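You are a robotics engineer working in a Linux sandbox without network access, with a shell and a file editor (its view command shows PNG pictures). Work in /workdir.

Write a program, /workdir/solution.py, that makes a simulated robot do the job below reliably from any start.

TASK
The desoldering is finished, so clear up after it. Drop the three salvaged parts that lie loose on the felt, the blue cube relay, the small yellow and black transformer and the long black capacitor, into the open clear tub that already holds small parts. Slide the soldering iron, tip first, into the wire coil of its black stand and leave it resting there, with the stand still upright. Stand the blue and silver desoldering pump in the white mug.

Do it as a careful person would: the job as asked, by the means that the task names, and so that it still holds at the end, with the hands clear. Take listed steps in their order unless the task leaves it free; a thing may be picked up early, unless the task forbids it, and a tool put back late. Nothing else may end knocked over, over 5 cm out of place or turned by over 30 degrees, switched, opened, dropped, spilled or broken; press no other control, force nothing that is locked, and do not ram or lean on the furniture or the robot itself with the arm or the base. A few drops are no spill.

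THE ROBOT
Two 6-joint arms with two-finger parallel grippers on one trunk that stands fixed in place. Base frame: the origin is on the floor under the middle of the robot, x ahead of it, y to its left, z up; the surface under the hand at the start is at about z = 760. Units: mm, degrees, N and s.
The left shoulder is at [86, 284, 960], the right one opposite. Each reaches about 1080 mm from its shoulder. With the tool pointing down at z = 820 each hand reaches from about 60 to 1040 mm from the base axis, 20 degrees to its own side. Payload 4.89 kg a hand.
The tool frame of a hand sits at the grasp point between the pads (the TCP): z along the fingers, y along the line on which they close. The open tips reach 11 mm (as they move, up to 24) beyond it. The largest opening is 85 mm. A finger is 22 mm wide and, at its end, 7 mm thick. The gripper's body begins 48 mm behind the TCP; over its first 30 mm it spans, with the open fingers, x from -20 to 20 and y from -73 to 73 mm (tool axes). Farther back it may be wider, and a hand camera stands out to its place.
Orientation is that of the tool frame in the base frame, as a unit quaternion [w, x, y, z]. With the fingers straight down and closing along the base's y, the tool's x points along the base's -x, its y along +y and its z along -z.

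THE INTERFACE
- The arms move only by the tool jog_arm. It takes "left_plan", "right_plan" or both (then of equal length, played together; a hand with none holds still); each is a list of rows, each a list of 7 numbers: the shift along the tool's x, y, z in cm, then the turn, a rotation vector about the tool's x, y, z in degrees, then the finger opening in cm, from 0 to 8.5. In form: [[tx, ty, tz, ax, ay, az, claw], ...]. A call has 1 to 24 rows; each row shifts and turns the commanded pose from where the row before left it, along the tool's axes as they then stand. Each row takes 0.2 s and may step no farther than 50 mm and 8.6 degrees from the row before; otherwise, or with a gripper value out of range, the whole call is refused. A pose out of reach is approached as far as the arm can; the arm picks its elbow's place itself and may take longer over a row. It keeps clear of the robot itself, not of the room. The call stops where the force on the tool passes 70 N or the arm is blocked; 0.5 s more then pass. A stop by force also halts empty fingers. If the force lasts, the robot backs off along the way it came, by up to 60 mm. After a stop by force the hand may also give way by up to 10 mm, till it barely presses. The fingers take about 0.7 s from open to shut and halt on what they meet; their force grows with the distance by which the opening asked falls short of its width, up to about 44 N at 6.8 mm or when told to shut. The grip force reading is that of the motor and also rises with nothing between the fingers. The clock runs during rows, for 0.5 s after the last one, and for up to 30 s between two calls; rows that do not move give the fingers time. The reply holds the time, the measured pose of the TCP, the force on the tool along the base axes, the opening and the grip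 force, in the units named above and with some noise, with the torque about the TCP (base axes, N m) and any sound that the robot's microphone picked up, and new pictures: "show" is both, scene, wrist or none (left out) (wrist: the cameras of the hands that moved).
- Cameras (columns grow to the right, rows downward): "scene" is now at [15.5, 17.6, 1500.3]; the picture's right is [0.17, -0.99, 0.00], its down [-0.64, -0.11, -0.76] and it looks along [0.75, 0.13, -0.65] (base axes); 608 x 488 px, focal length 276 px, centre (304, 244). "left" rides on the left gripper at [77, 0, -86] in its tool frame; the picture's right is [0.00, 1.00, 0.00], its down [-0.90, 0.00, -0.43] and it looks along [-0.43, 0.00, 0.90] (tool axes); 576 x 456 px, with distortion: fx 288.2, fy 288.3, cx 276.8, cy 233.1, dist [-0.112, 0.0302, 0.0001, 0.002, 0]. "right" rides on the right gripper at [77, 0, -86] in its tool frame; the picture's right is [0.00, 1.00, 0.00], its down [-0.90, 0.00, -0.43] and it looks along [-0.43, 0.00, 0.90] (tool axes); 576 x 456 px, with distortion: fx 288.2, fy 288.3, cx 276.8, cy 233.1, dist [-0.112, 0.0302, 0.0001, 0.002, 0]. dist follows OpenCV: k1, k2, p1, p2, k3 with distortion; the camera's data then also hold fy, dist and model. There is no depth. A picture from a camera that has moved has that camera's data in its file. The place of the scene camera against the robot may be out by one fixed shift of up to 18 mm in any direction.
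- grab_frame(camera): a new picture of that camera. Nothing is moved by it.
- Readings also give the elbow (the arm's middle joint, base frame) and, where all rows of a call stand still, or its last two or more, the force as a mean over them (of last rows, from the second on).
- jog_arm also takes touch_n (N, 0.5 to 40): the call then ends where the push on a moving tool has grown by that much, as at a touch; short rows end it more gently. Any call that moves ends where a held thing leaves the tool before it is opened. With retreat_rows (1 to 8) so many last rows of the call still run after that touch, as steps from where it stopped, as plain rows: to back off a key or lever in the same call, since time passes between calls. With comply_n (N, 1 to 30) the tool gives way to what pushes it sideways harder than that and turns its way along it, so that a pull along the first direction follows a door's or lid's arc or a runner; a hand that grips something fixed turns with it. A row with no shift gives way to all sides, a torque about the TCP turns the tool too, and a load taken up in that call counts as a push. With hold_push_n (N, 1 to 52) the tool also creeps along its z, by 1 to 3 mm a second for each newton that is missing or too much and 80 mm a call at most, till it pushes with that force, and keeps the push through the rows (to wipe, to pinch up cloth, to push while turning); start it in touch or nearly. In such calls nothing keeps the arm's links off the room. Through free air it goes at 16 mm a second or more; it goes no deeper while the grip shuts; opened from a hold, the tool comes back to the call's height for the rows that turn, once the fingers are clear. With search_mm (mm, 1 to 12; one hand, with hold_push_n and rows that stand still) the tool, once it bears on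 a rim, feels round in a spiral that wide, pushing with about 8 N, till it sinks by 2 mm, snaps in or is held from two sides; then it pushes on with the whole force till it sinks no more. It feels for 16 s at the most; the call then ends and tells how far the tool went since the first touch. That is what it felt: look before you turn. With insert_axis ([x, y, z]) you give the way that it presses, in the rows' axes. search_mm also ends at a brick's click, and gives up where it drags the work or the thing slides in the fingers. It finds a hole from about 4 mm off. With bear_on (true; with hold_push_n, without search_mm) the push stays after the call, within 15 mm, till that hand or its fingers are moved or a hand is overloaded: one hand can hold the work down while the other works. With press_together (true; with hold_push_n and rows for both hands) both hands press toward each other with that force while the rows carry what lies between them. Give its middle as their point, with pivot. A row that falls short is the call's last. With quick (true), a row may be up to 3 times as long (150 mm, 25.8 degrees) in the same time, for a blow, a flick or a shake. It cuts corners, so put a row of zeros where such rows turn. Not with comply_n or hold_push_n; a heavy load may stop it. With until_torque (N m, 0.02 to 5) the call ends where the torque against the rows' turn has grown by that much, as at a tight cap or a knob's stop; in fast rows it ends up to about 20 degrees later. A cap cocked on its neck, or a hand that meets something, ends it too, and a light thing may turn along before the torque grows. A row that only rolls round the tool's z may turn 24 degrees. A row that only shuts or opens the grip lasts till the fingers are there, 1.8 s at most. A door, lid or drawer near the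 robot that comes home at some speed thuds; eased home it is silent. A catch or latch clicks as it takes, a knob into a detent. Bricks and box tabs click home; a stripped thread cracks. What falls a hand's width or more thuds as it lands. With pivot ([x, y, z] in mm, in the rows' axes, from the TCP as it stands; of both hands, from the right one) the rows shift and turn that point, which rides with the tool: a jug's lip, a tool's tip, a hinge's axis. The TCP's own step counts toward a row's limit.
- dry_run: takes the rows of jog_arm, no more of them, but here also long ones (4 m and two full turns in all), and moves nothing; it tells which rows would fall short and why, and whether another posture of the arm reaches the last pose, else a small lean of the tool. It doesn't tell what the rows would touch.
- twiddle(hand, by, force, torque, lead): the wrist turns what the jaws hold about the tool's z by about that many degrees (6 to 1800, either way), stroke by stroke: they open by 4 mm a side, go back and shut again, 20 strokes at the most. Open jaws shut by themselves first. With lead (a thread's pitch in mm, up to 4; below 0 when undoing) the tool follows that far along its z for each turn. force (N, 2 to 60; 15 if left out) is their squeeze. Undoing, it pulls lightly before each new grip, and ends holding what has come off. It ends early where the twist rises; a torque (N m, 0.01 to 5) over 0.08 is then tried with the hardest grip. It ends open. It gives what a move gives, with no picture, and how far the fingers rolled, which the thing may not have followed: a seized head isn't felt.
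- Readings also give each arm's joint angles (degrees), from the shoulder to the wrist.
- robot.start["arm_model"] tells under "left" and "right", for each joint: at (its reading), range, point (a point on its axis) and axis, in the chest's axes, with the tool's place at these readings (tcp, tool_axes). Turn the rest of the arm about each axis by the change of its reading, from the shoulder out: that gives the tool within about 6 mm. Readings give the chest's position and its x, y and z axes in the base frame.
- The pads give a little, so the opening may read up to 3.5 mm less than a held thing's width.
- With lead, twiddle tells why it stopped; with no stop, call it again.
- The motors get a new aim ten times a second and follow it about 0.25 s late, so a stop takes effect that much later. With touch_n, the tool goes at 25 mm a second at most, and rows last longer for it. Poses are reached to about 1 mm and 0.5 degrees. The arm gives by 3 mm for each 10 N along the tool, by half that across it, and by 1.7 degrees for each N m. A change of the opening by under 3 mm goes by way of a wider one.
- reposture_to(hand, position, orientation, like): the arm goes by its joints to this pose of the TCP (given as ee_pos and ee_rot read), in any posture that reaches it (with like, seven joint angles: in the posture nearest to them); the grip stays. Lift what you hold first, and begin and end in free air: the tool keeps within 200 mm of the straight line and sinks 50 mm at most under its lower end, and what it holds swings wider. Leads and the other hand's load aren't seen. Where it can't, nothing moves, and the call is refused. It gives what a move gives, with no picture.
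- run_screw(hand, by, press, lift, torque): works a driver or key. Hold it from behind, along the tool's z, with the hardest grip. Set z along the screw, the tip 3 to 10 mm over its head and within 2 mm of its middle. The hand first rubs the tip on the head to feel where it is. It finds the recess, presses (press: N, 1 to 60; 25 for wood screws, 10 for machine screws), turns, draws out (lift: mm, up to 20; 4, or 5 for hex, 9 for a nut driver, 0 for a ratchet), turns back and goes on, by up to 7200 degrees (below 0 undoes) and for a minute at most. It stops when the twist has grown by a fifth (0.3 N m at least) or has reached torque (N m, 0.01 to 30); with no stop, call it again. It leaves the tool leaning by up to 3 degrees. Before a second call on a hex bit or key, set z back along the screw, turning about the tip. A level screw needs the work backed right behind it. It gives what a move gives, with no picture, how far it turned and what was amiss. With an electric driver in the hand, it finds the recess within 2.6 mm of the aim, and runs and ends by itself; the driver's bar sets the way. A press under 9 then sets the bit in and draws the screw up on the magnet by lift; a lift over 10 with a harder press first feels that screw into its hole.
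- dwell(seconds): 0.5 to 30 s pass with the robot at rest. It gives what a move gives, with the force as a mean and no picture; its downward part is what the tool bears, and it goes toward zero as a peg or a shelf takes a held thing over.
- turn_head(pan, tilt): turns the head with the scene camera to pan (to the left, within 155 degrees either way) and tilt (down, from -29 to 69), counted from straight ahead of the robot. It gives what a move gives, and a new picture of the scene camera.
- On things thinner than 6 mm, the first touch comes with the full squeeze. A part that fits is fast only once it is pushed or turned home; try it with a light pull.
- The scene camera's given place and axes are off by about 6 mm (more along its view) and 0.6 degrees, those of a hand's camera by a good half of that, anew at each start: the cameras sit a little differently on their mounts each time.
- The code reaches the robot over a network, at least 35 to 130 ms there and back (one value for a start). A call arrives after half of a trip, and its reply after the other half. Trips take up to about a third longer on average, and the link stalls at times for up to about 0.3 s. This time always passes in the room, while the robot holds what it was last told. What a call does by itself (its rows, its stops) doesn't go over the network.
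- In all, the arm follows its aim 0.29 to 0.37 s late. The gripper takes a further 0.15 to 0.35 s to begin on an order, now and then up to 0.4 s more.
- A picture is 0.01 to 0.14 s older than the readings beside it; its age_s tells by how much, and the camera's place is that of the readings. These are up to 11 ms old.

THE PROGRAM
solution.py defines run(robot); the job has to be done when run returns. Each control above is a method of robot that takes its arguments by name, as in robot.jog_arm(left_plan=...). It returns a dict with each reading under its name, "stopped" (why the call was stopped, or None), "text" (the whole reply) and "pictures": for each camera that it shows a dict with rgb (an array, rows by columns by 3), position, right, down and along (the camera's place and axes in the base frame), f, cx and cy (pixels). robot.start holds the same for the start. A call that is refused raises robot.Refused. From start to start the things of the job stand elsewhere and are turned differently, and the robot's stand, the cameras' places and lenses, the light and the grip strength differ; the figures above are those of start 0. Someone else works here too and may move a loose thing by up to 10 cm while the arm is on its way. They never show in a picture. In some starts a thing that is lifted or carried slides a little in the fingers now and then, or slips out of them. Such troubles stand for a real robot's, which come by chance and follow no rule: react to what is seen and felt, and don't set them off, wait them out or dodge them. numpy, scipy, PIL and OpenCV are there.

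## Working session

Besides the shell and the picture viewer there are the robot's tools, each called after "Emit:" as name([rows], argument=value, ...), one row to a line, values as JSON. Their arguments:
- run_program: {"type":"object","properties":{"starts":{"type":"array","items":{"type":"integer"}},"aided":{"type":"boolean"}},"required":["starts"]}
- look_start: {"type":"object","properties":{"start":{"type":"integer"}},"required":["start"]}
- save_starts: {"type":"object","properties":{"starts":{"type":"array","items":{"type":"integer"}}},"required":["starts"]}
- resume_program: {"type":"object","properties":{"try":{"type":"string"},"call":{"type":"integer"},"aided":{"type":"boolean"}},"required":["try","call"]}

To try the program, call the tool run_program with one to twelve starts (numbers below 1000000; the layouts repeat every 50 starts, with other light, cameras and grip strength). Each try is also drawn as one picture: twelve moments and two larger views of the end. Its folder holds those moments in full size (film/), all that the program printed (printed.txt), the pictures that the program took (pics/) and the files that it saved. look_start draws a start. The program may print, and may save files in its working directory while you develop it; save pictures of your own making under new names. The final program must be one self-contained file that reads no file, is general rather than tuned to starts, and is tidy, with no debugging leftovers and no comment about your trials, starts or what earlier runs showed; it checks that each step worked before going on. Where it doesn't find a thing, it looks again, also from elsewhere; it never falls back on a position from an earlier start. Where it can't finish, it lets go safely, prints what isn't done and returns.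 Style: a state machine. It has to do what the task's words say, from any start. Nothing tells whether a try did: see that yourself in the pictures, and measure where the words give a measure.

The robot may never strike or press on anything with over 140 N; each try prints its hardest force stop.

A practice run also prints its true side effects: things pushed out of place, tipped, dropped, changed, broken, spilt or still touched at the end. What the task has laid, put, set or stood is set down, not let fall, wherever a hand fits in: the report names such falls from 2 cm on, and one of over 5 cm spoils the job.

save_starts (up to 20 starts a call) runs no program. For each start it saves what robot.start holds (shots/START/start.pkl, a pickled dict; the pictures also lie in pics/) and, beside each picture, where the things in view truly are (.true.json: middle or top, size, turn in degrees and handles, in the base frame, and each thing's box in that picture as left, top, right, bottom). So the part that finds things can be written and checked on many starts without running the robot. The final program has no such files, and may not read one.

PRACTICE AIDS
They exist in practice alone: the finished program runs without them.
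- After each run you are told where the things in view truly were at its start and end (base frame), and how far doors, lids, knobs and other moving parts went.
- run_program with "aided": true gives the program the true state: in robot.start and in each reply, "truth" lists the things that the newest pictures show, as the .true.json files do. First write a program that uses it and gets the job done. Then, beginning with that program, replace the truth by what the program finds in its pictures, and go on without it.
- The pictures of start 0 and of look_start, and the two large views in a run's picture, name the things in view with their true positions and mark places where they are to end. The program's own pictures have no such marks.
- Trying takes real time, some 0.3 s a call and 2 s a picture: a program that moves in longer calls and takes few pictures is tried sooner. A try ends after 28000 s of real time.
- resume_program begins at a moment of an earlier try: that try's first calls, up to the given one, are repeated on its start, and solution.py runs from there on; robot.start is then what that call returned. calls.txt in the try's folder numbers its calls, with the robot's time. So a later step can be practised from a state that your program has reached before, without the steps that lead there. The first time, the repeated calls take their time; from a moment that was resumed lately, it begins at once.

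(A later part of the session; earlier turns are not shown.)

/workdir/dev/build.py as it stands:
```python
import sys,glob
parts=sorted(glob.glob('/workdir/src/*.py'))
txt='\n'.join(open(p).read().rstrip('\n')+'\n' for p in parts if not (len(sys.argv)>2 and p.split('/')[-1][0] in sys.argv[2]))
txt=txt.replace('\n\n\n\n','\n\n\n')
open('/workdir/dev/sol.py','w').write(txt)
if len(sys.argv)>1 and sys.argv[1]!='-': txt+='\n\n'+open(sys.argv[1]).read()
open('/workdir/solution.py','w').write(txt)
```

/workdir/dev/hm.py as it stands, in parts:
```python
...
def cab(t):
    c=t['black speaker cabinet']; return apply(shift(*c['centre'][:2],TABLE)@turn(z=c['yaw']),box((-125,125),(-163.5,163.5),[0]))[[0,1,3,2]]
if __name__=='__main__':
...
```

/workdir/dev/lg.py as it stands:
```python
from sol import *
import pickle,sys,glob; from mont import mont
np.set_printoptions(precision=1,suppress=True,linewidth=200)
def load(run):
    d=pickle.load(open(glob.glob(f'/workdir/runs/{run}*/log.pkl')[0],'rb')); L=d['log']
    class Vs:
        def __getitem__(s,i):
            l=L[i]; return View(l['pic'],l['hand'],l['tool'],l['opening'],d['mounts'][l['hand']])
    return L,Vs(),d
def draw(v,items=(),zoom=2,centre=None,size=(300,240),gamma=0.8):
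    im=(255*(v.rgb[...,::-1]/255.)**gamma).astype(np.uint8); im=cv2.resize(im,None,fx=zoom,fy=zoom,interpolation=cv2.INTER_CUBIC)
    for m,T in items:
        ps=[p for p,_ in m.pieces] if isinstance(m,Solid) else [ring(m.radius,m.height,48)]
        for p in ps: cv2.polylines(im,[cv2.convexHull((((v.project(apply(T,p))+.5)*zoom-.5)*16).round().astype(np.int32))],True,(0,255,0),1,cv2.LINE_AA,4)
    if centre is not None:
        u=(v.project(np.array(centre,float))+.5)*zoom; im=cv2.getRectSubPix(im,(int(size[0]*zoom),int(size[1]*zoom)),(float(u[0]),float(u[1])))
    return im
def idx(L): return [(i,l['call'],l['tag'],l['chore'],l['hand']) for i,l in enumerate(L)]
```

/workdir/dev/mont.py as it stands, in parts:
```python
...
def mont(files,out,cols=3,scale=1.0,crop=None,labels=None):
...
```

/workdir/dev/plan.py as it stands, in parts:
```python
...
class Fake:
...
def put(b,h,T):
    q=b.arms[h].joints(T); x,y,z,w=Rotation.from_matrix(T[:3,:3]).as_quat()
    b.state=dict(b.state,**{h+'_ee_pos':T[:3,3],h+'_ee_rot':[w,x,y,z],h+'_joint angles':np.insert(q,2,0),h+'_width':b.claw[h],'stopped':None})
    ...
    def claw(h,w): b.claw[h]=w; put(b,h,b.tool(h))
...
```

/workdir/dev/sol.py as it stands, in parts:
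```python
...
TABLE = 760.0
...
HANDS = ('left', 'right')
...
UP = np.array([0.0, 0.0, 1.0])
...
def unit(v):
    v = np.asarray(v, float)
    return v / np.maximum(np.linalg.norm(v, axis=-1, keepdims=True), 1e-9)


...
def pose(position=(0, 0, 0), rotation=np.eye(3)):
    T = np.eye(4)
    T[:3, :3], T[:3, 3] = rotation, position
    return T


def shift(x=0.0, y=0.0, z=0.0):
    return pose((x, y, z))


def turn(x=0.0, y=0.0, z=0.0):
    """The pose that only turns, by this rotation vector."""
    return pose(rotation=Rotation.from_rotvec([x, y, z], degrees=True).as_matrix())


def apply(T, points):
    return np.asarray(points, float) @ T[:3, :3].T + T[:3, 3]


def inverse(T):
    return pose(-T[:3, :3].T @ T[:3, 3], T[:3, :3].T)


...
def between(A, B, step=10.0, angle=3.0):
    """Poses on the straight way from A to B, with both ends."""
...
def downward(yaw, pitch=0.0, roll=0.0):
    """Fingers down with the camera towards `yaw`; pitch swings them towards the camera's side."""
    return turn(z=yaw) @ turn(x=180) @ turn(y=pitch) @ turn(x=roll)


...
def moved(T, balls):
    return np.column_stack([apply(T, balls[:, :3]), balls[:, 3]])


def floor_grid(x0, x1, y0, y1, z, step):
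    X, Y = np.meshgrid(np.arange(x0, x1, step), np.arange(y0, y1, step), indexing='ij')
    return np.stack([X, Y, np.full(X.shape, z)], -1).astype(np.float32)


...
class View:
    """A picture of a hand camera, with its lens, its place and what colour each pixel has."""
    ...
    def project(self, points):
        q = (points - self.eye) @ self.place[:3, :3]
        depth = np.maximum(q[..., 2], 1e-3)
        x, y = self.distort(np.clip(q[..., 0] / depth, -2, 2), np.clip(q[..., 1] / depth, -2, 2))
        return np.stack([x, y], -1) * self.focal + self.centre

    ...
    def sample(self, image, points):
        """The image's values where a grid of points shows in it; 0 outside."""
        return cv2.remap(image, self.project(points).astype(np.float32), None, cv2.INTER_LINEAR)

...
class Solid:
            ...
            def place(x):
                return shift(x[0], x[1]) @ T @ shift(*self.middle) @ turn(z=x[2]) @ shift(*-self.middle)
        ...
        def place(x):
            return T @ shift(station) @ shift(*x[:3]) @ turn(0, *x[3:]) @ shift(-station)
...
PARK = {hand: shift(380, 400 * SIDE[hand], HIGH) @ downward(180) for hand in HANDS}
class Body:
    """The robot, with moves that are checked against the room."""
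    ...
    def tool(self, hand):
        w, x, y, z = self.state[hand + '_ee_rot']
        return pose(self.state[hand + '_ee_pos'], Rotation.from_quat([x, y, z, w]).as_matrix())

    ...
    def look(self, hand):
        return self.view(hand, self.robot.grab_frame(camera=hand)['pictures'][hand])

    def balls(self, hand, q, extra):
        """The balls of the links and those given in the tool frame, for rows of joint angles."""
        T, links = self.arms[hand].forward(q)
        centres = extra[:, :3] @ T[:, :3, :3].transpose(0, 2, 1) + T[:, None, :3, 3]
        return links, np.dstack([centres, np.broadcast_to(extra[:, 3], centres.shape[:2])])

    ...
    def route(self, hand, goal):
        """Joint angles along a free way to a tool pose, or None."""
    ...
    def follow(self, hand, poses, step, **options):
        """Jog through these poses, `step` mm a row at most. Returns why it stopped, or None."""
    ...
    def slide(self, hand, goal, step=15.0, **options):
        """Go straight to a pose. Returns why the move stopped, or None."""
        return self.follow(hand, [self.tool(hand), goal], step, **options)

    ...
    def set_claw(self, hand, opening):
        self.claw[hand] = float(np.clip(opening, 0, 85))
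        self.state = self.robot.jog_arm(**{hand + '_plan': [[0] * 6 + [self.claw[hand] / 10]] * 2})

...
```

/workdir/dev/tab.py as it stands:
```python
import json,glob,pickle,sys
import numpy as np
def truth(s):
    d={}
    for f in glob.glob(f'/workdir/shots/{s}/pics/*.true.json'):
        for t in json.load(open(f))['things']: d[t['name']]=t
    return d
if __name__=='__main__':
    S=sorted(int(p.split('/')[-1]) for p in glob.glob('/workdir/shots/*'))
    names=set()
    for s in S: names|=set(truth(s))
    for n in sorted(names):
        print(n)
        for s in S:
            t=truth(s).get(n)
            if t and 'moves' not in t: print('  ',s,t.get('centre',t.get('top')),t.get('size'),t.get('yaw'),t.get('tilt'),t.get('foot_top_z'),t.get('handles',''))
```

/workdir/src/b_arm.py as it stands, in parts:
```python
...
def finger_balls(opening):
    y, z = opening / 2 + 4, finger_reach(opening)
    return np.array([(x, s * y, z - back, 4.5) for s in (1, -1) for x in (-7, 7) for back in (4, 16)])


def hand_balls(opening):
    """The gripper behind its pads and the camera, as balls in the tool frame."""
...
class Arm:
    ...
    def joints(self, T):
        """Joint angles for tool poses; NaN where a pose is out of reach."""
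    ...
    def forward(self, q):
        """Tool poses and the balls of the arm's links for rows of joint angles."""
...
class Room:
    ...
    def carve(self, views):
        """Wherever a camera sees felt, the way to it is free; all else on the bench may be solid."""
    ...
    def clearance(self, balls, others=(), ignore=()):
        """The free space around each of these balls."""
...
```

View /workdir/view/a.png

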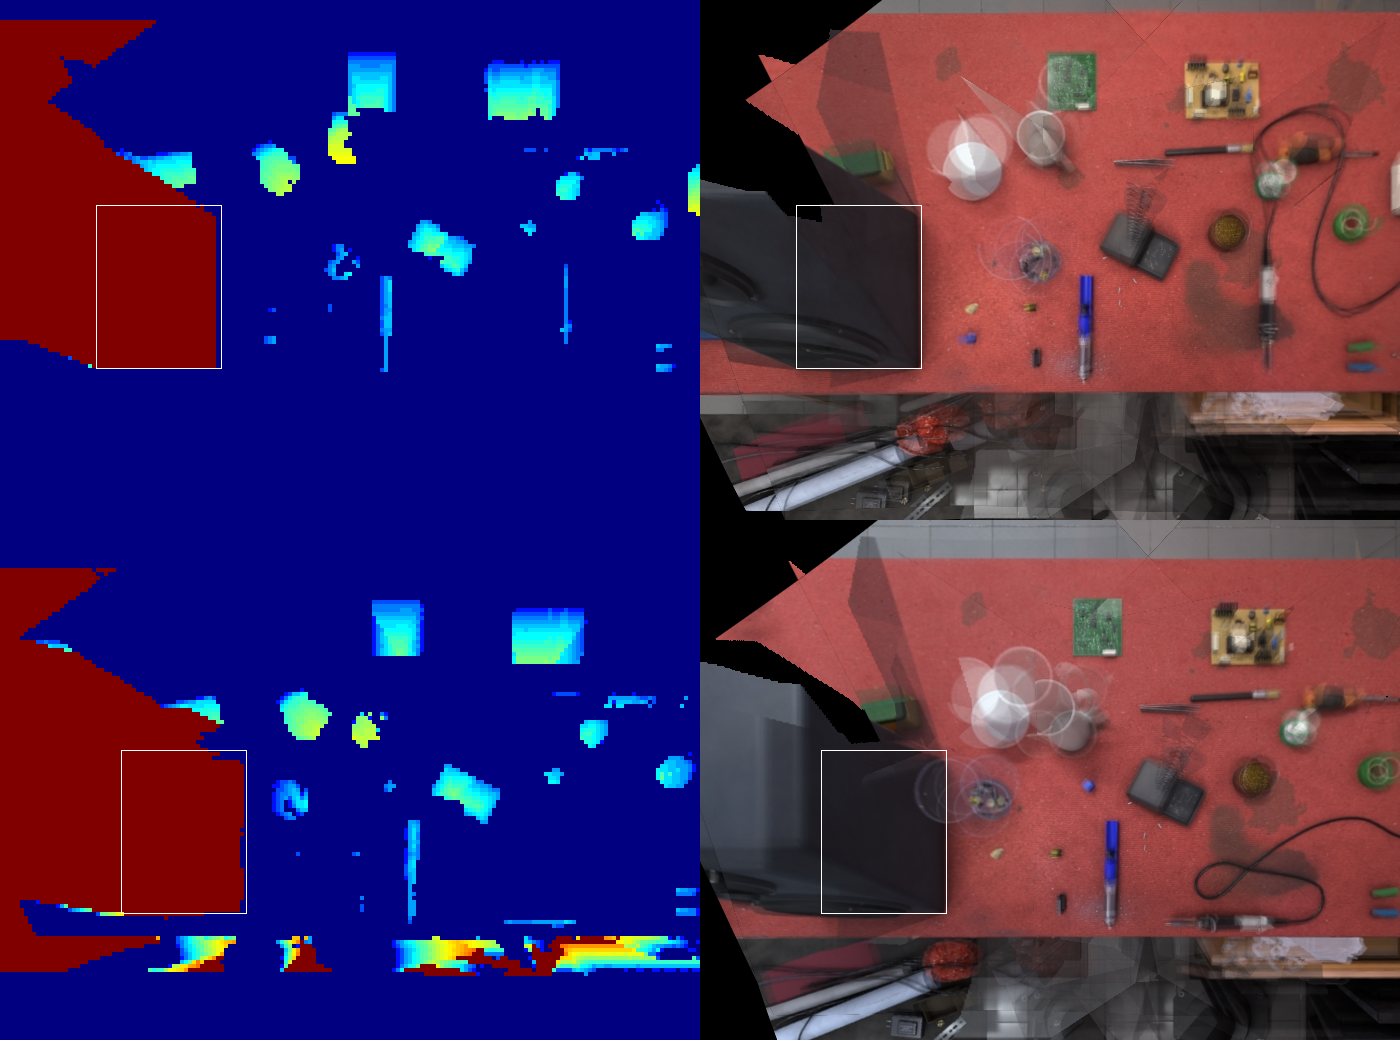

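```bash
cd /workdir/dev && cat > t12.py <<'EOF'
from lg import *
from plan import Fake,put
from tab import truth
print(sorted({(truth(s)['black speaker cabinet']['yaw']) for s in range(30) if 'black speaker cabinet' in truth(s)}))
def boxd(P,t):
    c=t['black speaker cabinet']; p=np.abs(apply(inverse(shift(*c['centre'])@turn(z=c['yaw'])),P[...,:3]))-np.array(c['size'])/2
    return np.linalg.norm(np.maximum(p,0),axis=-1)+np.minimum(p.max(-1),0)-P[...,3]
def show(b,h,q,t,op):
    links,front=b.balls(h,q,np.vstack([hand_balls(op),finger_balls(op)])); T=b.arms[h].forward(q)[0]
    dl,df=boxd(links,t),boxd(front,t); c=b.clearance(h,q)
    for k in range(0,len(q),max(1,len(q)//14)): print(k,T[k,:3,3],'link',dl[k].argmin(),round(dl[k].min()),'hand',df[k].argmin(),round(df[k].min()),'model',round(c[k]))
L,V,d=load('015_start0'); b=Body(Fake(0)); b.room.carve([V[i] for i in range(10)])
b.claw['left']=32
for h in HANDS: put(b,h,PARK[h])
G=shift(557.4,353.1,787.7)@downward(-85,8)@shift(z=-85); show(b,'left',b.route('left',G),truth(0),32)
L,V,d=load('015_start2'); b=Body(Fake(2)); b.room.carve([V[i] for i in range(10)])
I={l['call']:l for l in L}; print([(l['call'],l['hand']) for l in L][-12:])
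b.claw['left']=21; put(b,'right',PARK['right']); put(b,'left',I[125]['tool']); G=I[130]['tool']
show(b,'left',b.route('left',G),truth(2),21)
EOF
python t12.py; grep -n "c126\]" ../runs/015_start2/trace.txt | cut -c1-200; cat kin.py | head -40
```

```text
[-90.0, 90.0]
0 [ 380.  400. 1185.] link 32 209 hand 18 116 model 73
2 [ 396.  402. 1173.] link 32 191 hand 18 99 model 72
4 [ 411.  403. 1160.] link 32 173 hand 18 84 model 72
6 [ 426.  403. 1146.] link 32 154 hand 18 71 model 72
8 [ 440.  403. 1132.] link 32 137 hand 1 59 model 65
10 [ 454.  403. 1118.] link 32 119 hand 2 48 model 55
12 [ 467.  402. 1103.] link 32 102 hand 4 37 model 45
14 [ 479.  401. 1087.] link 32 85 hand 4 27 model 34
16 [ 490.  399. 1072.] link 32 69 hand 6 18 model 26
18 [ 500.  397. 1056.] link 32 55 hand 6 10 model 23
20 [ 510.  395. 1039.] link 32 41 hand 6 11 model 21
22 [ 519.  392. 1023.] link 32 28 hand 14 11 model 19
24 [ 527.  388. 1006.] link 32 18 hand 15 10 model 13
26 [534. 385. 989.] link 32 11 hand 15 11 model 12
28 [541. 381. 972.] link 32 10 hand 15 14 model 14
30 [546. 377. 955.] link 31 12 hand 15 17 model 13
32 [551. 372. 938.] link 31 12 hand 15 20 model 15
34 [555. 367. 920.] link 30 13 hand 15 24 model 13
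36 [557. 365. 902.] link 28 9 hand 15 26 model 12
38 [557. 365. 882.] link 28 8 hand 15 26 model 12
[(110, 'left'), (113, 'left'), (115, 'left'), (121, 'left'), (123, 'left'), (125, 'left'), (129, 'right'), (130, 'left'), (131, 'right'), (137, 'left'), (138, 'right'), (141, 'left')]
0 [ 755.  309. 1017.] link 32 43 hand 5 21 model 27
4 [ 773.  297. 1016.] link 32 56 hand 5 32 model 39
8 [ 791.  285. 1018.] link 32 69 hand 5 43 model 50
12 [ 806.  273. 1022.] link 19 78 hand 5 55 model 52
16 [ 820.  259. 1029.] link 19 71 hand 5 70 model 45
20 [ 831.  245. 1039.] link 19 63 hand 5 84 model 38
24 [ 840.  231. 1050.] link 19 57 hand 5 99 model 32
28 [ 846.  216. 1064.] link 20 50 hand 5 113 model 26
32 [ 849.  202. 1080.] link 20 44 hand 5 126 model 21
36 [ 848.  187. 1098.] link 20 39 hand 5 139 model 18
40 [ 844.  173. 1117.] link 20 35 hand 5 152 model 17
44 [ 837.  160. 1137.] link 20 33 hand 5 166 model 17
48 [ 826.  147. 1157.] link 20 33 hand 5 181 model 21
52 [ 825.  143. 1119.] link 20 12 hand 5 176 model 10
56 [ 822.  144. 1062.] link 20 10 hand 5 175 model 11
143:[ 380|301.1|c126]   jog left [ 827.2  131.  1099.7] F [-0.1  1.2 -0.6] w 21.7 stopped in row 23 (left hand): the arm was blocked (forearm on something outside); the commanded pose is now t
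144:[ 380|307.5|c126] !! Trouble('stopped in row 23 (left hand): the arm was blocked (forearm on something outside); the commanded pose is now the measured one')
145:[ 380|307.5|c126] RECOVER pump
146:[ 380|307.5|c126] RELOCATE pump
147:[ 380|307.5|c126] CARRY pump
import numpy as np
from scipy.spatial.transform import Rotation as Rot
def unit(v):
    v=np.asarray(v,float); return v/np.linalg.norm(v,axis=-1,keepdims=True)
def quat2R(q): return Rot.from_quat([q[1],q[2],q[3],q[0]]).as_matrix()
def R2quat(R):
    q=Rot.from_matrix(R).as_quat(); return [float(q[3]),float(q[0]),float(q[1]),float(q[2])]
def frame(z,x):
    z=unit(z); x=np.asarray(x,float); x=unit(x-z*(x@z)); return np.column_stack([x,np.cross(z,x),z])
A2,A3,D4,D5,D6=425.,392.,134.,100.,242.
def ik(side,p,R):
    """side +1 left, -1 right. p (...,3), R (...,3,3). returns q (...,6) deg, nan if out of reach"""
    m=np.array([1,side,1.])
    z=R[...,:,2]*m; x=R[...,:,0]*m
    w=p*m-D6*z-np.array([60,420,960.])
    r=np.hypot(w[...,0],w[...,1])
    with np.errstate(invalid='ignore'):
        az=np.arctan2(w[...,1],w[...,0])+np.arcsin(D4/r)
        f=np.stack([np.cos(az),np.sin(az),0*az],-1); n=np.stack([-np.sin(az),np.cos(az),0*az],-1)
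        q6=np.arccos(np.clip(-(z*n).sum(-1),-1,1))
        a=unit(np.cross(z,n))
        e=w-D5*a
        u=(e*f).sum(-1); v=e[...,2]
        q4=np.arccos((u*u+v*v-A2*A2-A3*A3)/(2*A2*A3))
        q2=np.arctan2(u,v)-np.arctan2(A3*np.sin(q4),A2+A3*np.cos(q4))
        ang=np.arctan2((a*f).sum(-1),a[...,2])
        q5=(q2+q4-ang+np.pi/2+np.radians(76))%(2*np.pi)-np.radians(76)
        q7=np.arctan2((np.cross(-a,x)*-z).sum(-1),(-a*x).sum(-1))
    return np.degrees(np.stack([-az,q2,q4,q5,q6,q7],-1))
if __name__=='__main__':
    import pickle
    for s in range(6):
        d=pickle.load(open(f'/workdir/shots/{s}/start.pkl','rb'))
        for h,sd in(('left',1),('right',-1)):
            print(np.round(ik(sd,np.array(d[h+'_ee_pos']),quat2R(d[h+'_ee_rot'])),1),d[h+'_joint angles'])
```

```bash
cd /workdir/dev && cat > t13.py <<'EOF'
exec(open('t12.py').read().split("L,V,d=load")[0])
for r,s in (('015_start2',2),('015_start0',0)):
  L,V,d=load(r); b=Body(Fake(s))
  for l in L:
    T={t['name']:t for t in l['truth'] or []}; c=T.get('black speaker cabinet'); u=T.get('clear parts tub')
    q=b.arms[l['hand']].joints(l['tool'])[None]; links,front=b.balls(l['hand'],q,hand_balls(l['opening'])); dl=boxd(links,truth(s))[0]; df=boxd(front,truth(s))[0]
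    if s==2 or min(dl.min(),df.min())<30: print(l['call'],l['tag'],l['chore'],l['hand'],c and (c['centre'][:2],c['yaw']),u and u['centre'][:2],'link',dl.argmin(),round(dl.min()),links[0,dl.argmin(),:3].round(),'hand',round(df.min()))
EOF
python t13.py
```

```text
[-90.0, 90.0]
3 begin relay left ([611.0, 527.0], -90.0) [675.0, 311.0] link 32 199 [ 477.  293. 1346.] hand 87
4 begin relay right ([611.0, 527.0], -90.0) [675.0, 311.0] link 32 558 [ 535. -159. 1346.] hand 494
8 begin relay left None [675.0, 311.0] link 14 184 [ 435.  390. 1358.] hand 174
10 begin relay left ([611.0, 527.0], -90.0) [675.0, 311.0] link 32 221 [ 501.  251. 1346.] hand 114
13 begin relay right ([611.0, 527.0], -90.0) [675.0, 311.0] link 32 616 [ 755. -223. 1338.] hand 548
15 begin relay right ([611.0, 527.0], -90.0) [675.0, 311.0] link 32 644 [ 504. -251. 1344.] hand 584
18 begin relay left None [675.0, 311.0] link 15 163 [ 416.  245. 1264.] hand 320
21 begin relay left None [675.0, 311.0] link 9 149 [ 336.  270. 1247.] hand 342
24 begin relay right None [675.0, 311.0] link 28 379 [ 612.  -15. 1195.] hand 342
27 begin relay right None [675.0, 311.0] link 28 278 [ 705.   87. 1192.] hand 305
31 approach relay left None [675.0, 311.0] link 16 75 [ 525.  290. 1174.] hand 233
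34 grasp relay left None [675.0, 311.0] link 15 62 [ 498.  300. 1161.] hand 231
36 grasp relay left None [675.0, 311.0] link 14 57 [ 472.  306. 1164.] hand 230
41 align relay left None [675.0, 311.0] link 16 39 [ 477.  320. 1147.] hand 95
47 verify relay left None [671.0, 310.0] link 16 39 [ 480.  320. 1147.] hand 95
50 approach transformer left None [671.0, 310.0] link 20 20 [ 599.  339. 1132.] hand 153
53 grasp transformer left None [671.0, 310.0] link 20 16 [ 582.  343. 1078.] hand 150
55 grasp transformer left None [671.0, 310.0] link 20 15 [ 572.  344. 1048.] hand 150
61 align transformer left None [671.0, 310.0] link 16 43 [ 476.  317. 1151.] hand 76
67 verify transformer left None [667.0, 307.0] link 16 43 [ 475.  316. 1153.] hand 76
70 approach capacitor left None [667.0, 307.0] link 20 39 [ 652.  320. 1103.] hand 164
73 grasp capacitor left None [667.0, 307.0] link 20 26 [ 613.  333. 1060.] hand 159
75 grasp capacitor left None [667.0, 307.0] link 15 28 [ 466.  334. 1155.] hand 161
80 align capacitor left None [667.0, 307.0] link 20 38 [ 687.  321. 1121.] hand 85
86 verify capacitor left None [667.0, 307.0] link 20 35 [ 685.  324. 1121.] hand 81
91 relocate iron left None [667.0, 307.0] link 9 218 [ 274.  253. 1287.] hand 481
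94 relocate iron left None [667.0, 307.0] link 9 216 [ 277.  250. 1284.] hand 484
97 relocate iron left None [667.0, 307.0] link 9 216 [ 275.  252. 1286.] hand 483
100 relocate iron left None [667.0, 307.0] link 9 216 [ 276.  250. 1284.] hand 484
103 relocate iron left None [667.0, 307.0] link 9 216 [ 276.  252. 1285.] hand 483
106 relocate iron left None [667.0, 307.0] link 9 217 [ 275.  252. 1286.] hand 483
110 approach pump left None [667.0, 307.0] link 14 104 [ 478.  278. 1212.] hand 263
113 grasp pump left None [667.0, 307.0] link 14 92 [ 471.  278. 1188.] hand 261
115 grasp pump left None [667.0, 307.0] link 14 89 [ 470.  275. 1172.] hand 263
121 align pump left None [667.0, 307.0] link 12 140 [ 407.  262. 1244.] hand 223
123 align pump left ([611.0, 527.0], -90.0) [667.0, 307.0] link 20 138 [ 643.  253. 1233.] hand 107
125 relocate pump left None [667.0, 307.0] link 32 43 [ 791.  329. 1174.] hand 21
129 align pump right None [667.0, 307.0] link 32 423 [ 724.  -64. 1122.] hand 348
130 align pump left None [667.0, 307.0] link 20 10 [ 592.  349. 1084.] hand 175
131 align pump right None [667.0, 307.0] link 32 423 [ 724.  -64. 1122.] hand 348
137 verify pump left None [667.0, 307.0] link 20 -10 [ 522.  369. 1023.] hand 155
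138 verify pump right None [667.0, 307.0] link 32 422 [ 725.  -63. 1123.] hand 348
141 inspect pump left None [667.0, 307.0] link 20 142 [ 635.  248. 1232.] hand 237
38 approach relay left None [710.0, 212.0] link 28 51 [ 519.  358. 1113.] hand 28
41 grasp relay left None [710.0, 212.0] link 21 51 [ 403.  450. 1044.] hand 29
57 approach transformer left None [710.0, 212.0] link 20 23 [ 535.  386. 1114.] hand 151
60 grasp transformer left None [710.0, 212.0] link 20 22 [ 537.  387. 1060.] hand 151
62 grasp transformer left None [710.0, 212.0] link 20 24 [ 534.  385. 1030.] hand 151
```

```bash
cd /workdir && cat > dev/x2.py <<'EOF'
import pickle
def run(robot):
    b=Body(robot); out=[]; V=[]
    def go(h,T,**k): return b.follow(h,list(between(b.tool(h),T,10,2)),36,**k)
    b.set_claw('left',32)
    go('left',shift(450,250,1100)@downward(180)); go('left',shift(600,250,1100)@downward(180))
    go('right',shift(600,-200,1150)@downward(90,45)); V.append((b.look('right'),b.joints('left'),b.tool('left')))
    go('right',shift(620,-100,1200)@downward(90,62)); V.append((b.look('right'),b.joints('left'),b.tool('left')))
    go('left',shift(600,250,1000)@downward(120)); V.append((b.look('right'),b.joints('left'),b.tool('left')))
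    go('right',shift(600,-300,1150)@downward(90,0))
    for yaw in (90,135,180,225,270):
        for D in (45,75,100,130,170):
            R=downward(yaw); B=np.vstack([hand_balls(32),finger_balls(32)]); B=moved(shift(0,0,1130-D)@R,B)
            dz=np.maximum(B[:,2]-1130,0); ok=dz<B[:,3]; ext=(B[ok,1]+np.sqrt(B[ok,3]**2-dz[ok]**2)).max()
            go('left',shift(640,300,b.tool('left')[2,3])@b.tool('left')@shift(*(0,0,0))*0+pose((640,300,b.tool('left')[2,3]),b.tool('left')[:3,:3]))
            go('left',shift(640,300,1130-D)@R); go('left',shift(640,min(452-ext-30,380),1130-D)@R)
            s=b.slide('left',shift(640,452-ext+16,1130-D)@R,3,touch_n=3)
            out.append(f'{yaw}/{D}: model {ext:.0f} real {452-b.tool("left")[1,3]:.0f}'+('' if s else ' (no touch)'))
    go('left',pose((640,300,b.tool('left')[2,3]),b.tool('left')[:3,:3]))
    open('trace.txt','w').write('\n'.join(out))
    pickle.dump([(dict(v.__dict__),q,T) for v,q,T in V],open('v.pkl','wb'))
EOF
python dev/build.py dev/x2.py
```

```text
(no output)
```

Emit:
run_program(starts=[0], aided=true)

```text
start 0: the program ran to its end; ended at 206 s after 111 calls; force stops 0; side effects: none; picture: runs/016_start0/film.png
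truly, at the start (base frame, mm): small yellow transformer middle [620.0, 230.0, 768.0], turned -90.0 degrees; clear parts tub middle [710.0, 212.0, 788.0], turned -28.0 degrees; blue relay middle [558.0, 350.0, 767.0], turned 83.0 degrees; long black capacitor middle [520.0, 220.0, 766.0], turned -90.0 degrees; soldering iron middle [612.0, -232.0, 771.0], turned 0.0 degrees; iron stand coil top [746.0, 23.0, 803.0], turned -117.0 degrees; blue desoldering pump middle [579.0, 121.0, 770.0], turned -1.0 degrees; mug middle [926.0, 190.0, 807.0], turned -136.0 degrees; soldering iron stand middle [749.0, 8.0, 818.0], turned -117.0 degrees; black speaker cabinet middle [661.0, 577.0, 945.0], turned -90.0 degrees; rosin lump middle [618.0, 350.0, 764.0], turned -90.0 degrees; desoldering pump release button middle [574.0, 121.0, 784.0], slid to -0.0 (shut 0.0, open 3.0); desoldering pump plunger middle [615.0, 120.0, 774.0], slid to 45.0 (shut 0.0, open 48.0); soldering iron heat dial middle [669.0, -232.0, 780.0], turned to 150.0 degrees (shut 0.0, open 250.0); brass wool middle [765.0, -150.0, 781.0], slid to -0.0 (shut 0.0, open 14.0); brass wool tip cleaner middle [765.0, -150.0, 775.0], turned -90.0 degrees
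truly, at the end (base frame, mm): small yellow transformer middle [620.0, 230.0, 768.0], turned -90.0 degrees; clear parts tub middle [710.0, 212.0, 788.0], turned -28.0 degrees; blue relay middle [558.0, 350.0, 767.0], turned 83.0 degrees; long black capacitor middle [520.0, 220.0, 766.0], turned -90.0 degrees; soldering iron middle [612.0, -232.0, 771.0], turned 0.0 degrees; iron stand coil top [746.0, 23.0, 803.0], turned -117.0 degrees; blue desoldering pump middle [579.0, 121.0, 770.0], turned -1.0 degrees; mug middle [926.0, 190.0, 807.0], turned -136.0 degrees; soldering iron stand middle [749.0, 8.0, 818.0], turned -117.0 degrees; rosin lump middle [618.0, 350.0, 764.0], turned -90.0 degrees; black capacitor middle [697.0, 237.0, 770.0], turned 98.0 degrees; dark purple capacitor middle [715.0, 219.0, 770.0], turned 22.0 degrees; pale yellow disc capacitor middle [731.0, 206.0, 776.0], turned -8.0 degrees; dark green capacitor middle [741.0, 217.0, 770.0], turned -28.0 degrees; red film capacitor middle [730.0, 189.0, 767.0], turned 42.0 degrees; desoldering pump release button middle [574.0, 121.0, 784.0], slid to -0.0 (shut 0.0, open 3.0)
truly, parts that move: desoldering pump release button slides from 0 (shut) to 3 (open) mm: -0 at the start, -0 to -0 on the way, -0 at the end; desoldering pump plunger slides from 0 (shut) to 48 (open) mm: 45 at the start, 45 to 45 on the way, 45 at the end; soldering iron heat dial turns from 0 (shut) to 250 (open) degrees: 150 at the start, 150 to 150 on the way, 150 at the end; brass wool slides from 0 (shut) to 14 (open) mm: -0 at the start, -0 to -0 on the way, -0 at the end
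```

```bash
cd /workdir/dev && paste - - - - - < ../runs/016_start0/trace.txt && cat > t14.py <<'EOF'
from lg import *
from plan import Fake
b=Body(Fake(0)); ims=[]
for dct,q,T in pickle.load(open('../runs/016_start0/v.pkl','rb')):
    v=View.__new__(View); v.__dict__=dct; im=draw(v,zoom=2,gamma=.6)
    links,front=b.balls('left',q[None],np.vstack([hand_balls(32),finger_balls(32)]))
    for B in np.vstack([links[0],front[0]]):
        d=unit(B[:3]-v.eye); a=unit(np.cross(d,UP)); c=np.cross(d,a); t=np.linspace(0,6.28,30)[:,None]
        if d@v.place[:3,2]>.55: cv2.polylines(im,[(v.project(B[:3]+B[3]*(np.cos(t)*a+np.sin(t)*c))*2).astype(np.int32)],True,(0,255,0),1)
    ims.append(im[:760,200:900])
cv2.imwrite('../view/a.png',np.hstack(ims))
EOF
python t14.py
```

```text
90/45: model 20 real 17	90/75: model 97 real 81 (no touch)	90/100: model 106 real 94	90/130: model 106 real 97	90/170: model 106 real 96
135/45: model 38 real 48	135/75: model 73 real 56 (no touch)	135/100: model 83 real 74	135/130: model 83 real 76	135/170: model 83 real 77
180/45: model 48 real 54	180/75: model 71 real 65	180/100: model 71 real 66	180/130: model 71 real 66	180/170: model 71 real 66
225/45: model 38 real 47	225/75: model 56 real 54	225/100: model 56 real 54	225/130: model 56 real 55	225/170: model 56 real 54
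270/45: model 20 real 16	270/75: model 27 real 19	270/100: model 39 real 52	270/130: model 41 real 54	270/170: model 42 real 52
```

View /workdir/view/a.png

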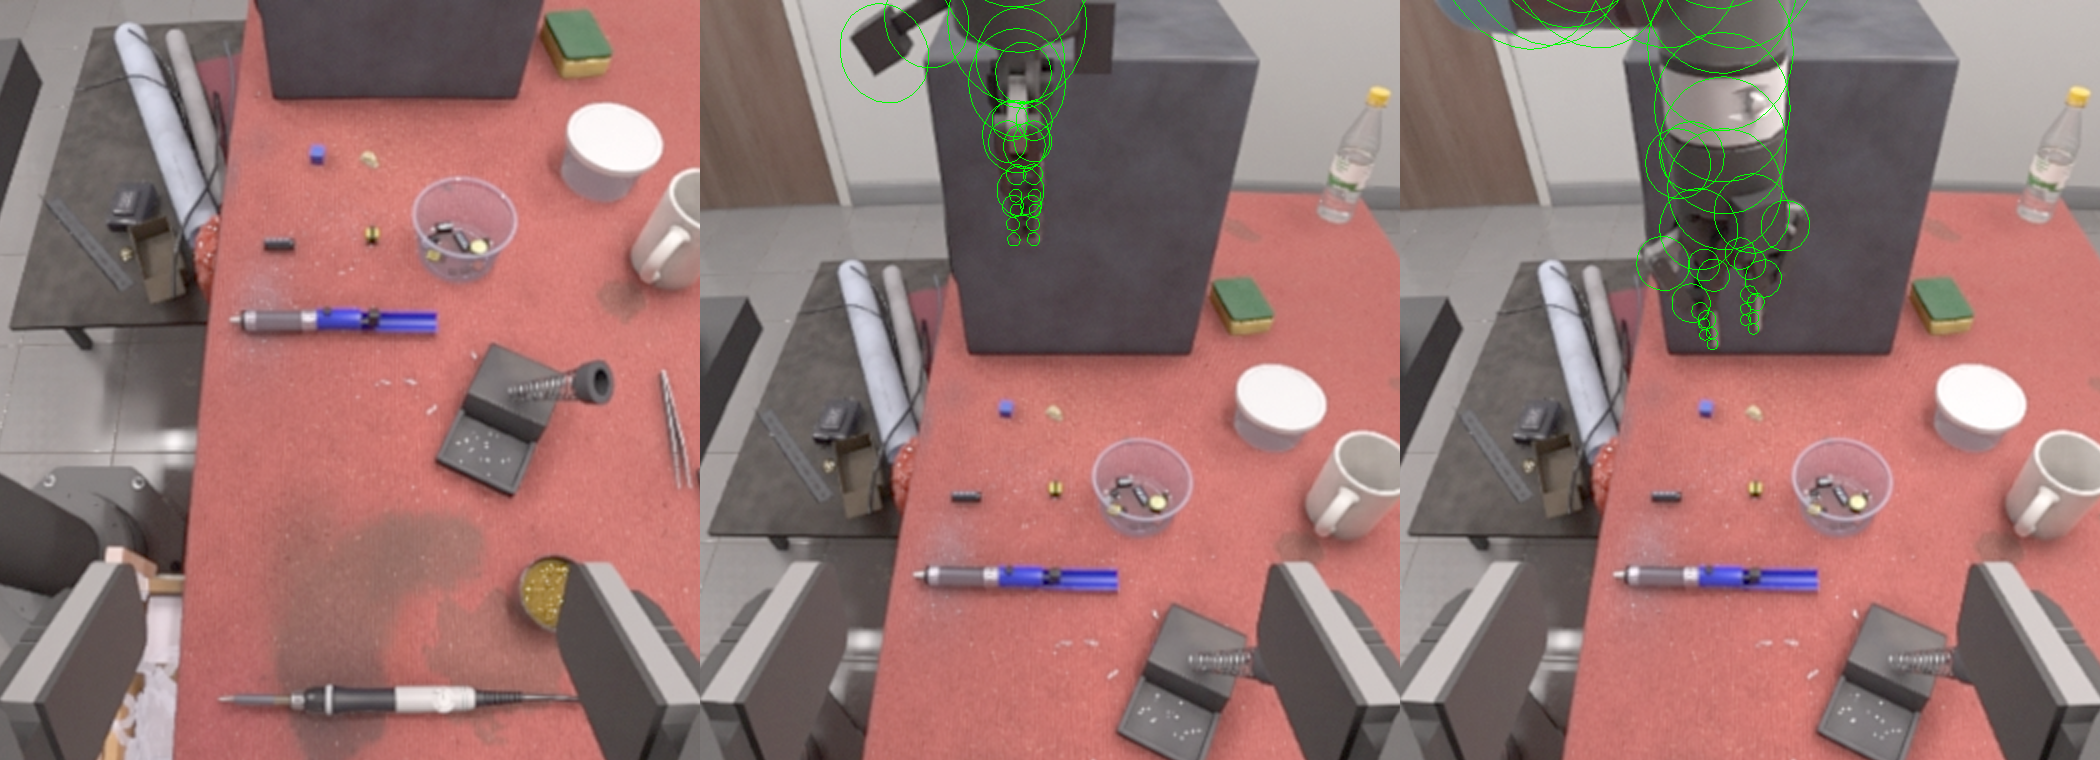

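```bash
cd /workdir/dev && cat > t15.py <<'EOF'
from lg import *
from plan import Fake
L,V,d=load('015_start0'); b=Body(Fake(0)); I={l['call']:(i,l) for i,l in enumerate(L)}
B={}
for c in (149,150):
    l=I[c][1]; h=l['hand']; q=b.arms[h].joints(l['tool']); print(h,q,l['tool'][:3,3])
    B[h]=np.concatenate(b.balls(h,q[None],np.vstack([hand_balls(l['opening']),finger_balls(l['opening'])])),1)[0]
D=np.linalg.norm(B['left'][:,None,:3]-B['right'][None,:,:3],axis=-1)-B['left'][:,None,3]-B['right'][None,:,3]
i,j=np.unravel_index(D.argmin(),D.shape); print(i,j,D.min(),B['left'][i],B['right'][j])
A=B['left']; D=np.linalg.norm(A[33:,None,:3]-A[None,:25,:3],axis=-1)-A[33:,None,3]-A[None,:25,3]; print('self',np.unravel_index(D.argmin(),D.shape),D.min())
print(A[[10,19,20,24,25,28,29,32]])
L2,V2,d2=load('015_start2'); I2={l['call']:(i,l) for i,l in enumerate(L2)}
mont([draw(V[I[c][0]],zoom=1) for c in (139,140,149,150)]+[draw(V2[I2[c][0]],zoom=1) for c in (121,130)],'../view/a.png',3)
EOF
python t15.py
```

```text
left [ 20.  63.  64. 200. 141.  14.] [893. 180. 957.]
right [ 12.  65.  29. 113.  47. 133.] [905.  70. 986.]
45 55 0.37771352982801787 [867. 101. 969.  19.] [859.  84. 985.   4.]
self (np.int64(15), np.int64(22)) 34.374297055203115
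[[ 416.  285. 1150.   45.]
 [ 707.  181.  910.   45.]
 [ 714.  200.  910.   43.]
 [ 667.   68.  910.   43.]
 [ 661.   62.  900.   43.]
 [ 697.   50. 1014.   43.]
 [ 677.   40. 1008.   43.]
 [ 760.   93.  989.   43.]]
```

View /workdir/view/a.png

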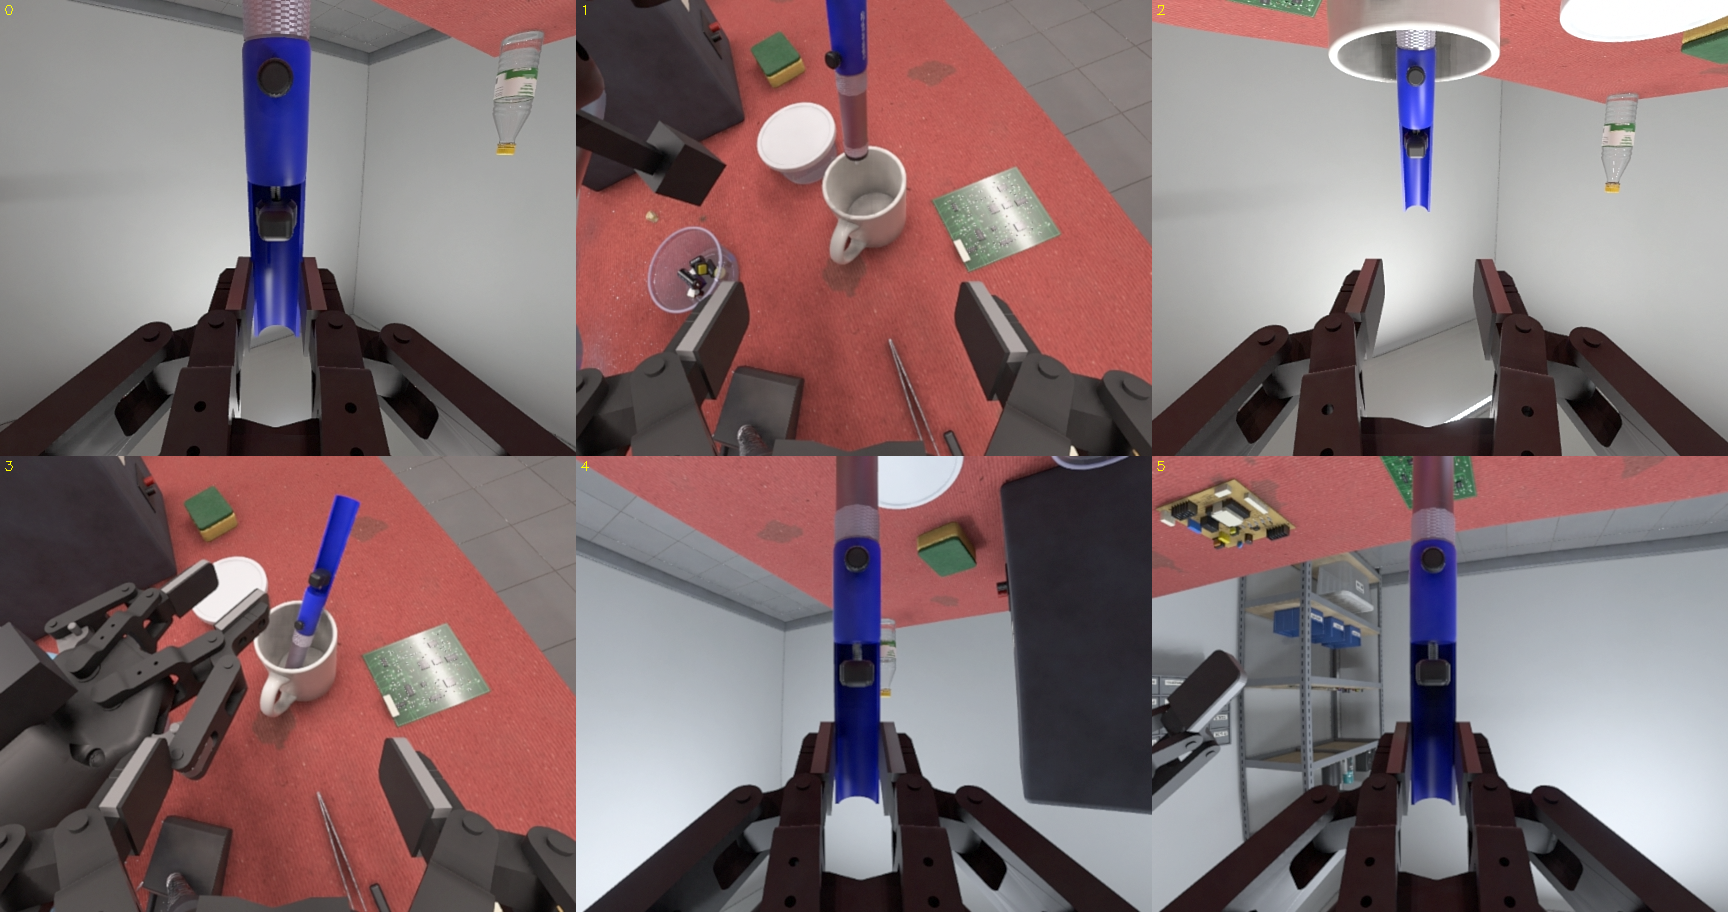

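```bash
cd /workdir/dev && cat > t16.py <<'EOF'
from lg import *
L,V,d=load('015_start2'); ims=[]
P=floor_grid(450,770,412,500,TABLE,4)
for i in range(10):
    v=V[i]; m=v.sample(v.bare,P)>.9
    if m.sum():
        rgb=v.sample(v.rgb,P)[m]; print(i,m.sum(),np.percentile(rgb,[10,50,90],axis=0).ravel(), np.median(v.rgb[v.bare>0],0))
        im=draw(v,zoom=1,gamma=.6); cs,_=cv2.findContours(v.bare.astype(np.uint8),cv2.RETR_LIST,cv2.CHAIN_APPROX_NONE); cv2.drawContours(im,cs,-1,(0,255,0),1); ims.append(im)
mont(ims[:6],'../view/a.png',3)
EOF
python t16.py
```

```text
0 1 [43. 27. 31. 43. 27. 31. 43. 27. 31.] [137.  66.  66.]
1 14 [ 24.   15.   18.   68.5  31.   32.5 137.4  62.1  60. ] [141.  63.  60.]
2 50 [ 68.   48.   53.9 119.5  58.   60.  135.   62.   63. ] [161.  76.  76.]
3 4 [42.2 26.9 31.2 46.5 30.5 35.  52.2 34.8 39.5] [139.  66.  67.]
4 7 [107.2  49.6  49.2 119.   52.   51.  130.4  56.6  55.2] [154.  67.  65.]
5 7 [ 92.2  45.6  46.  124.   60.   59.  145.6  64.   63. ] [147.  66.  63.]
6 41 [ 18.  10.  12.  20.  12.  14. 136.  64.  65.] [154.  72.  72.]
```

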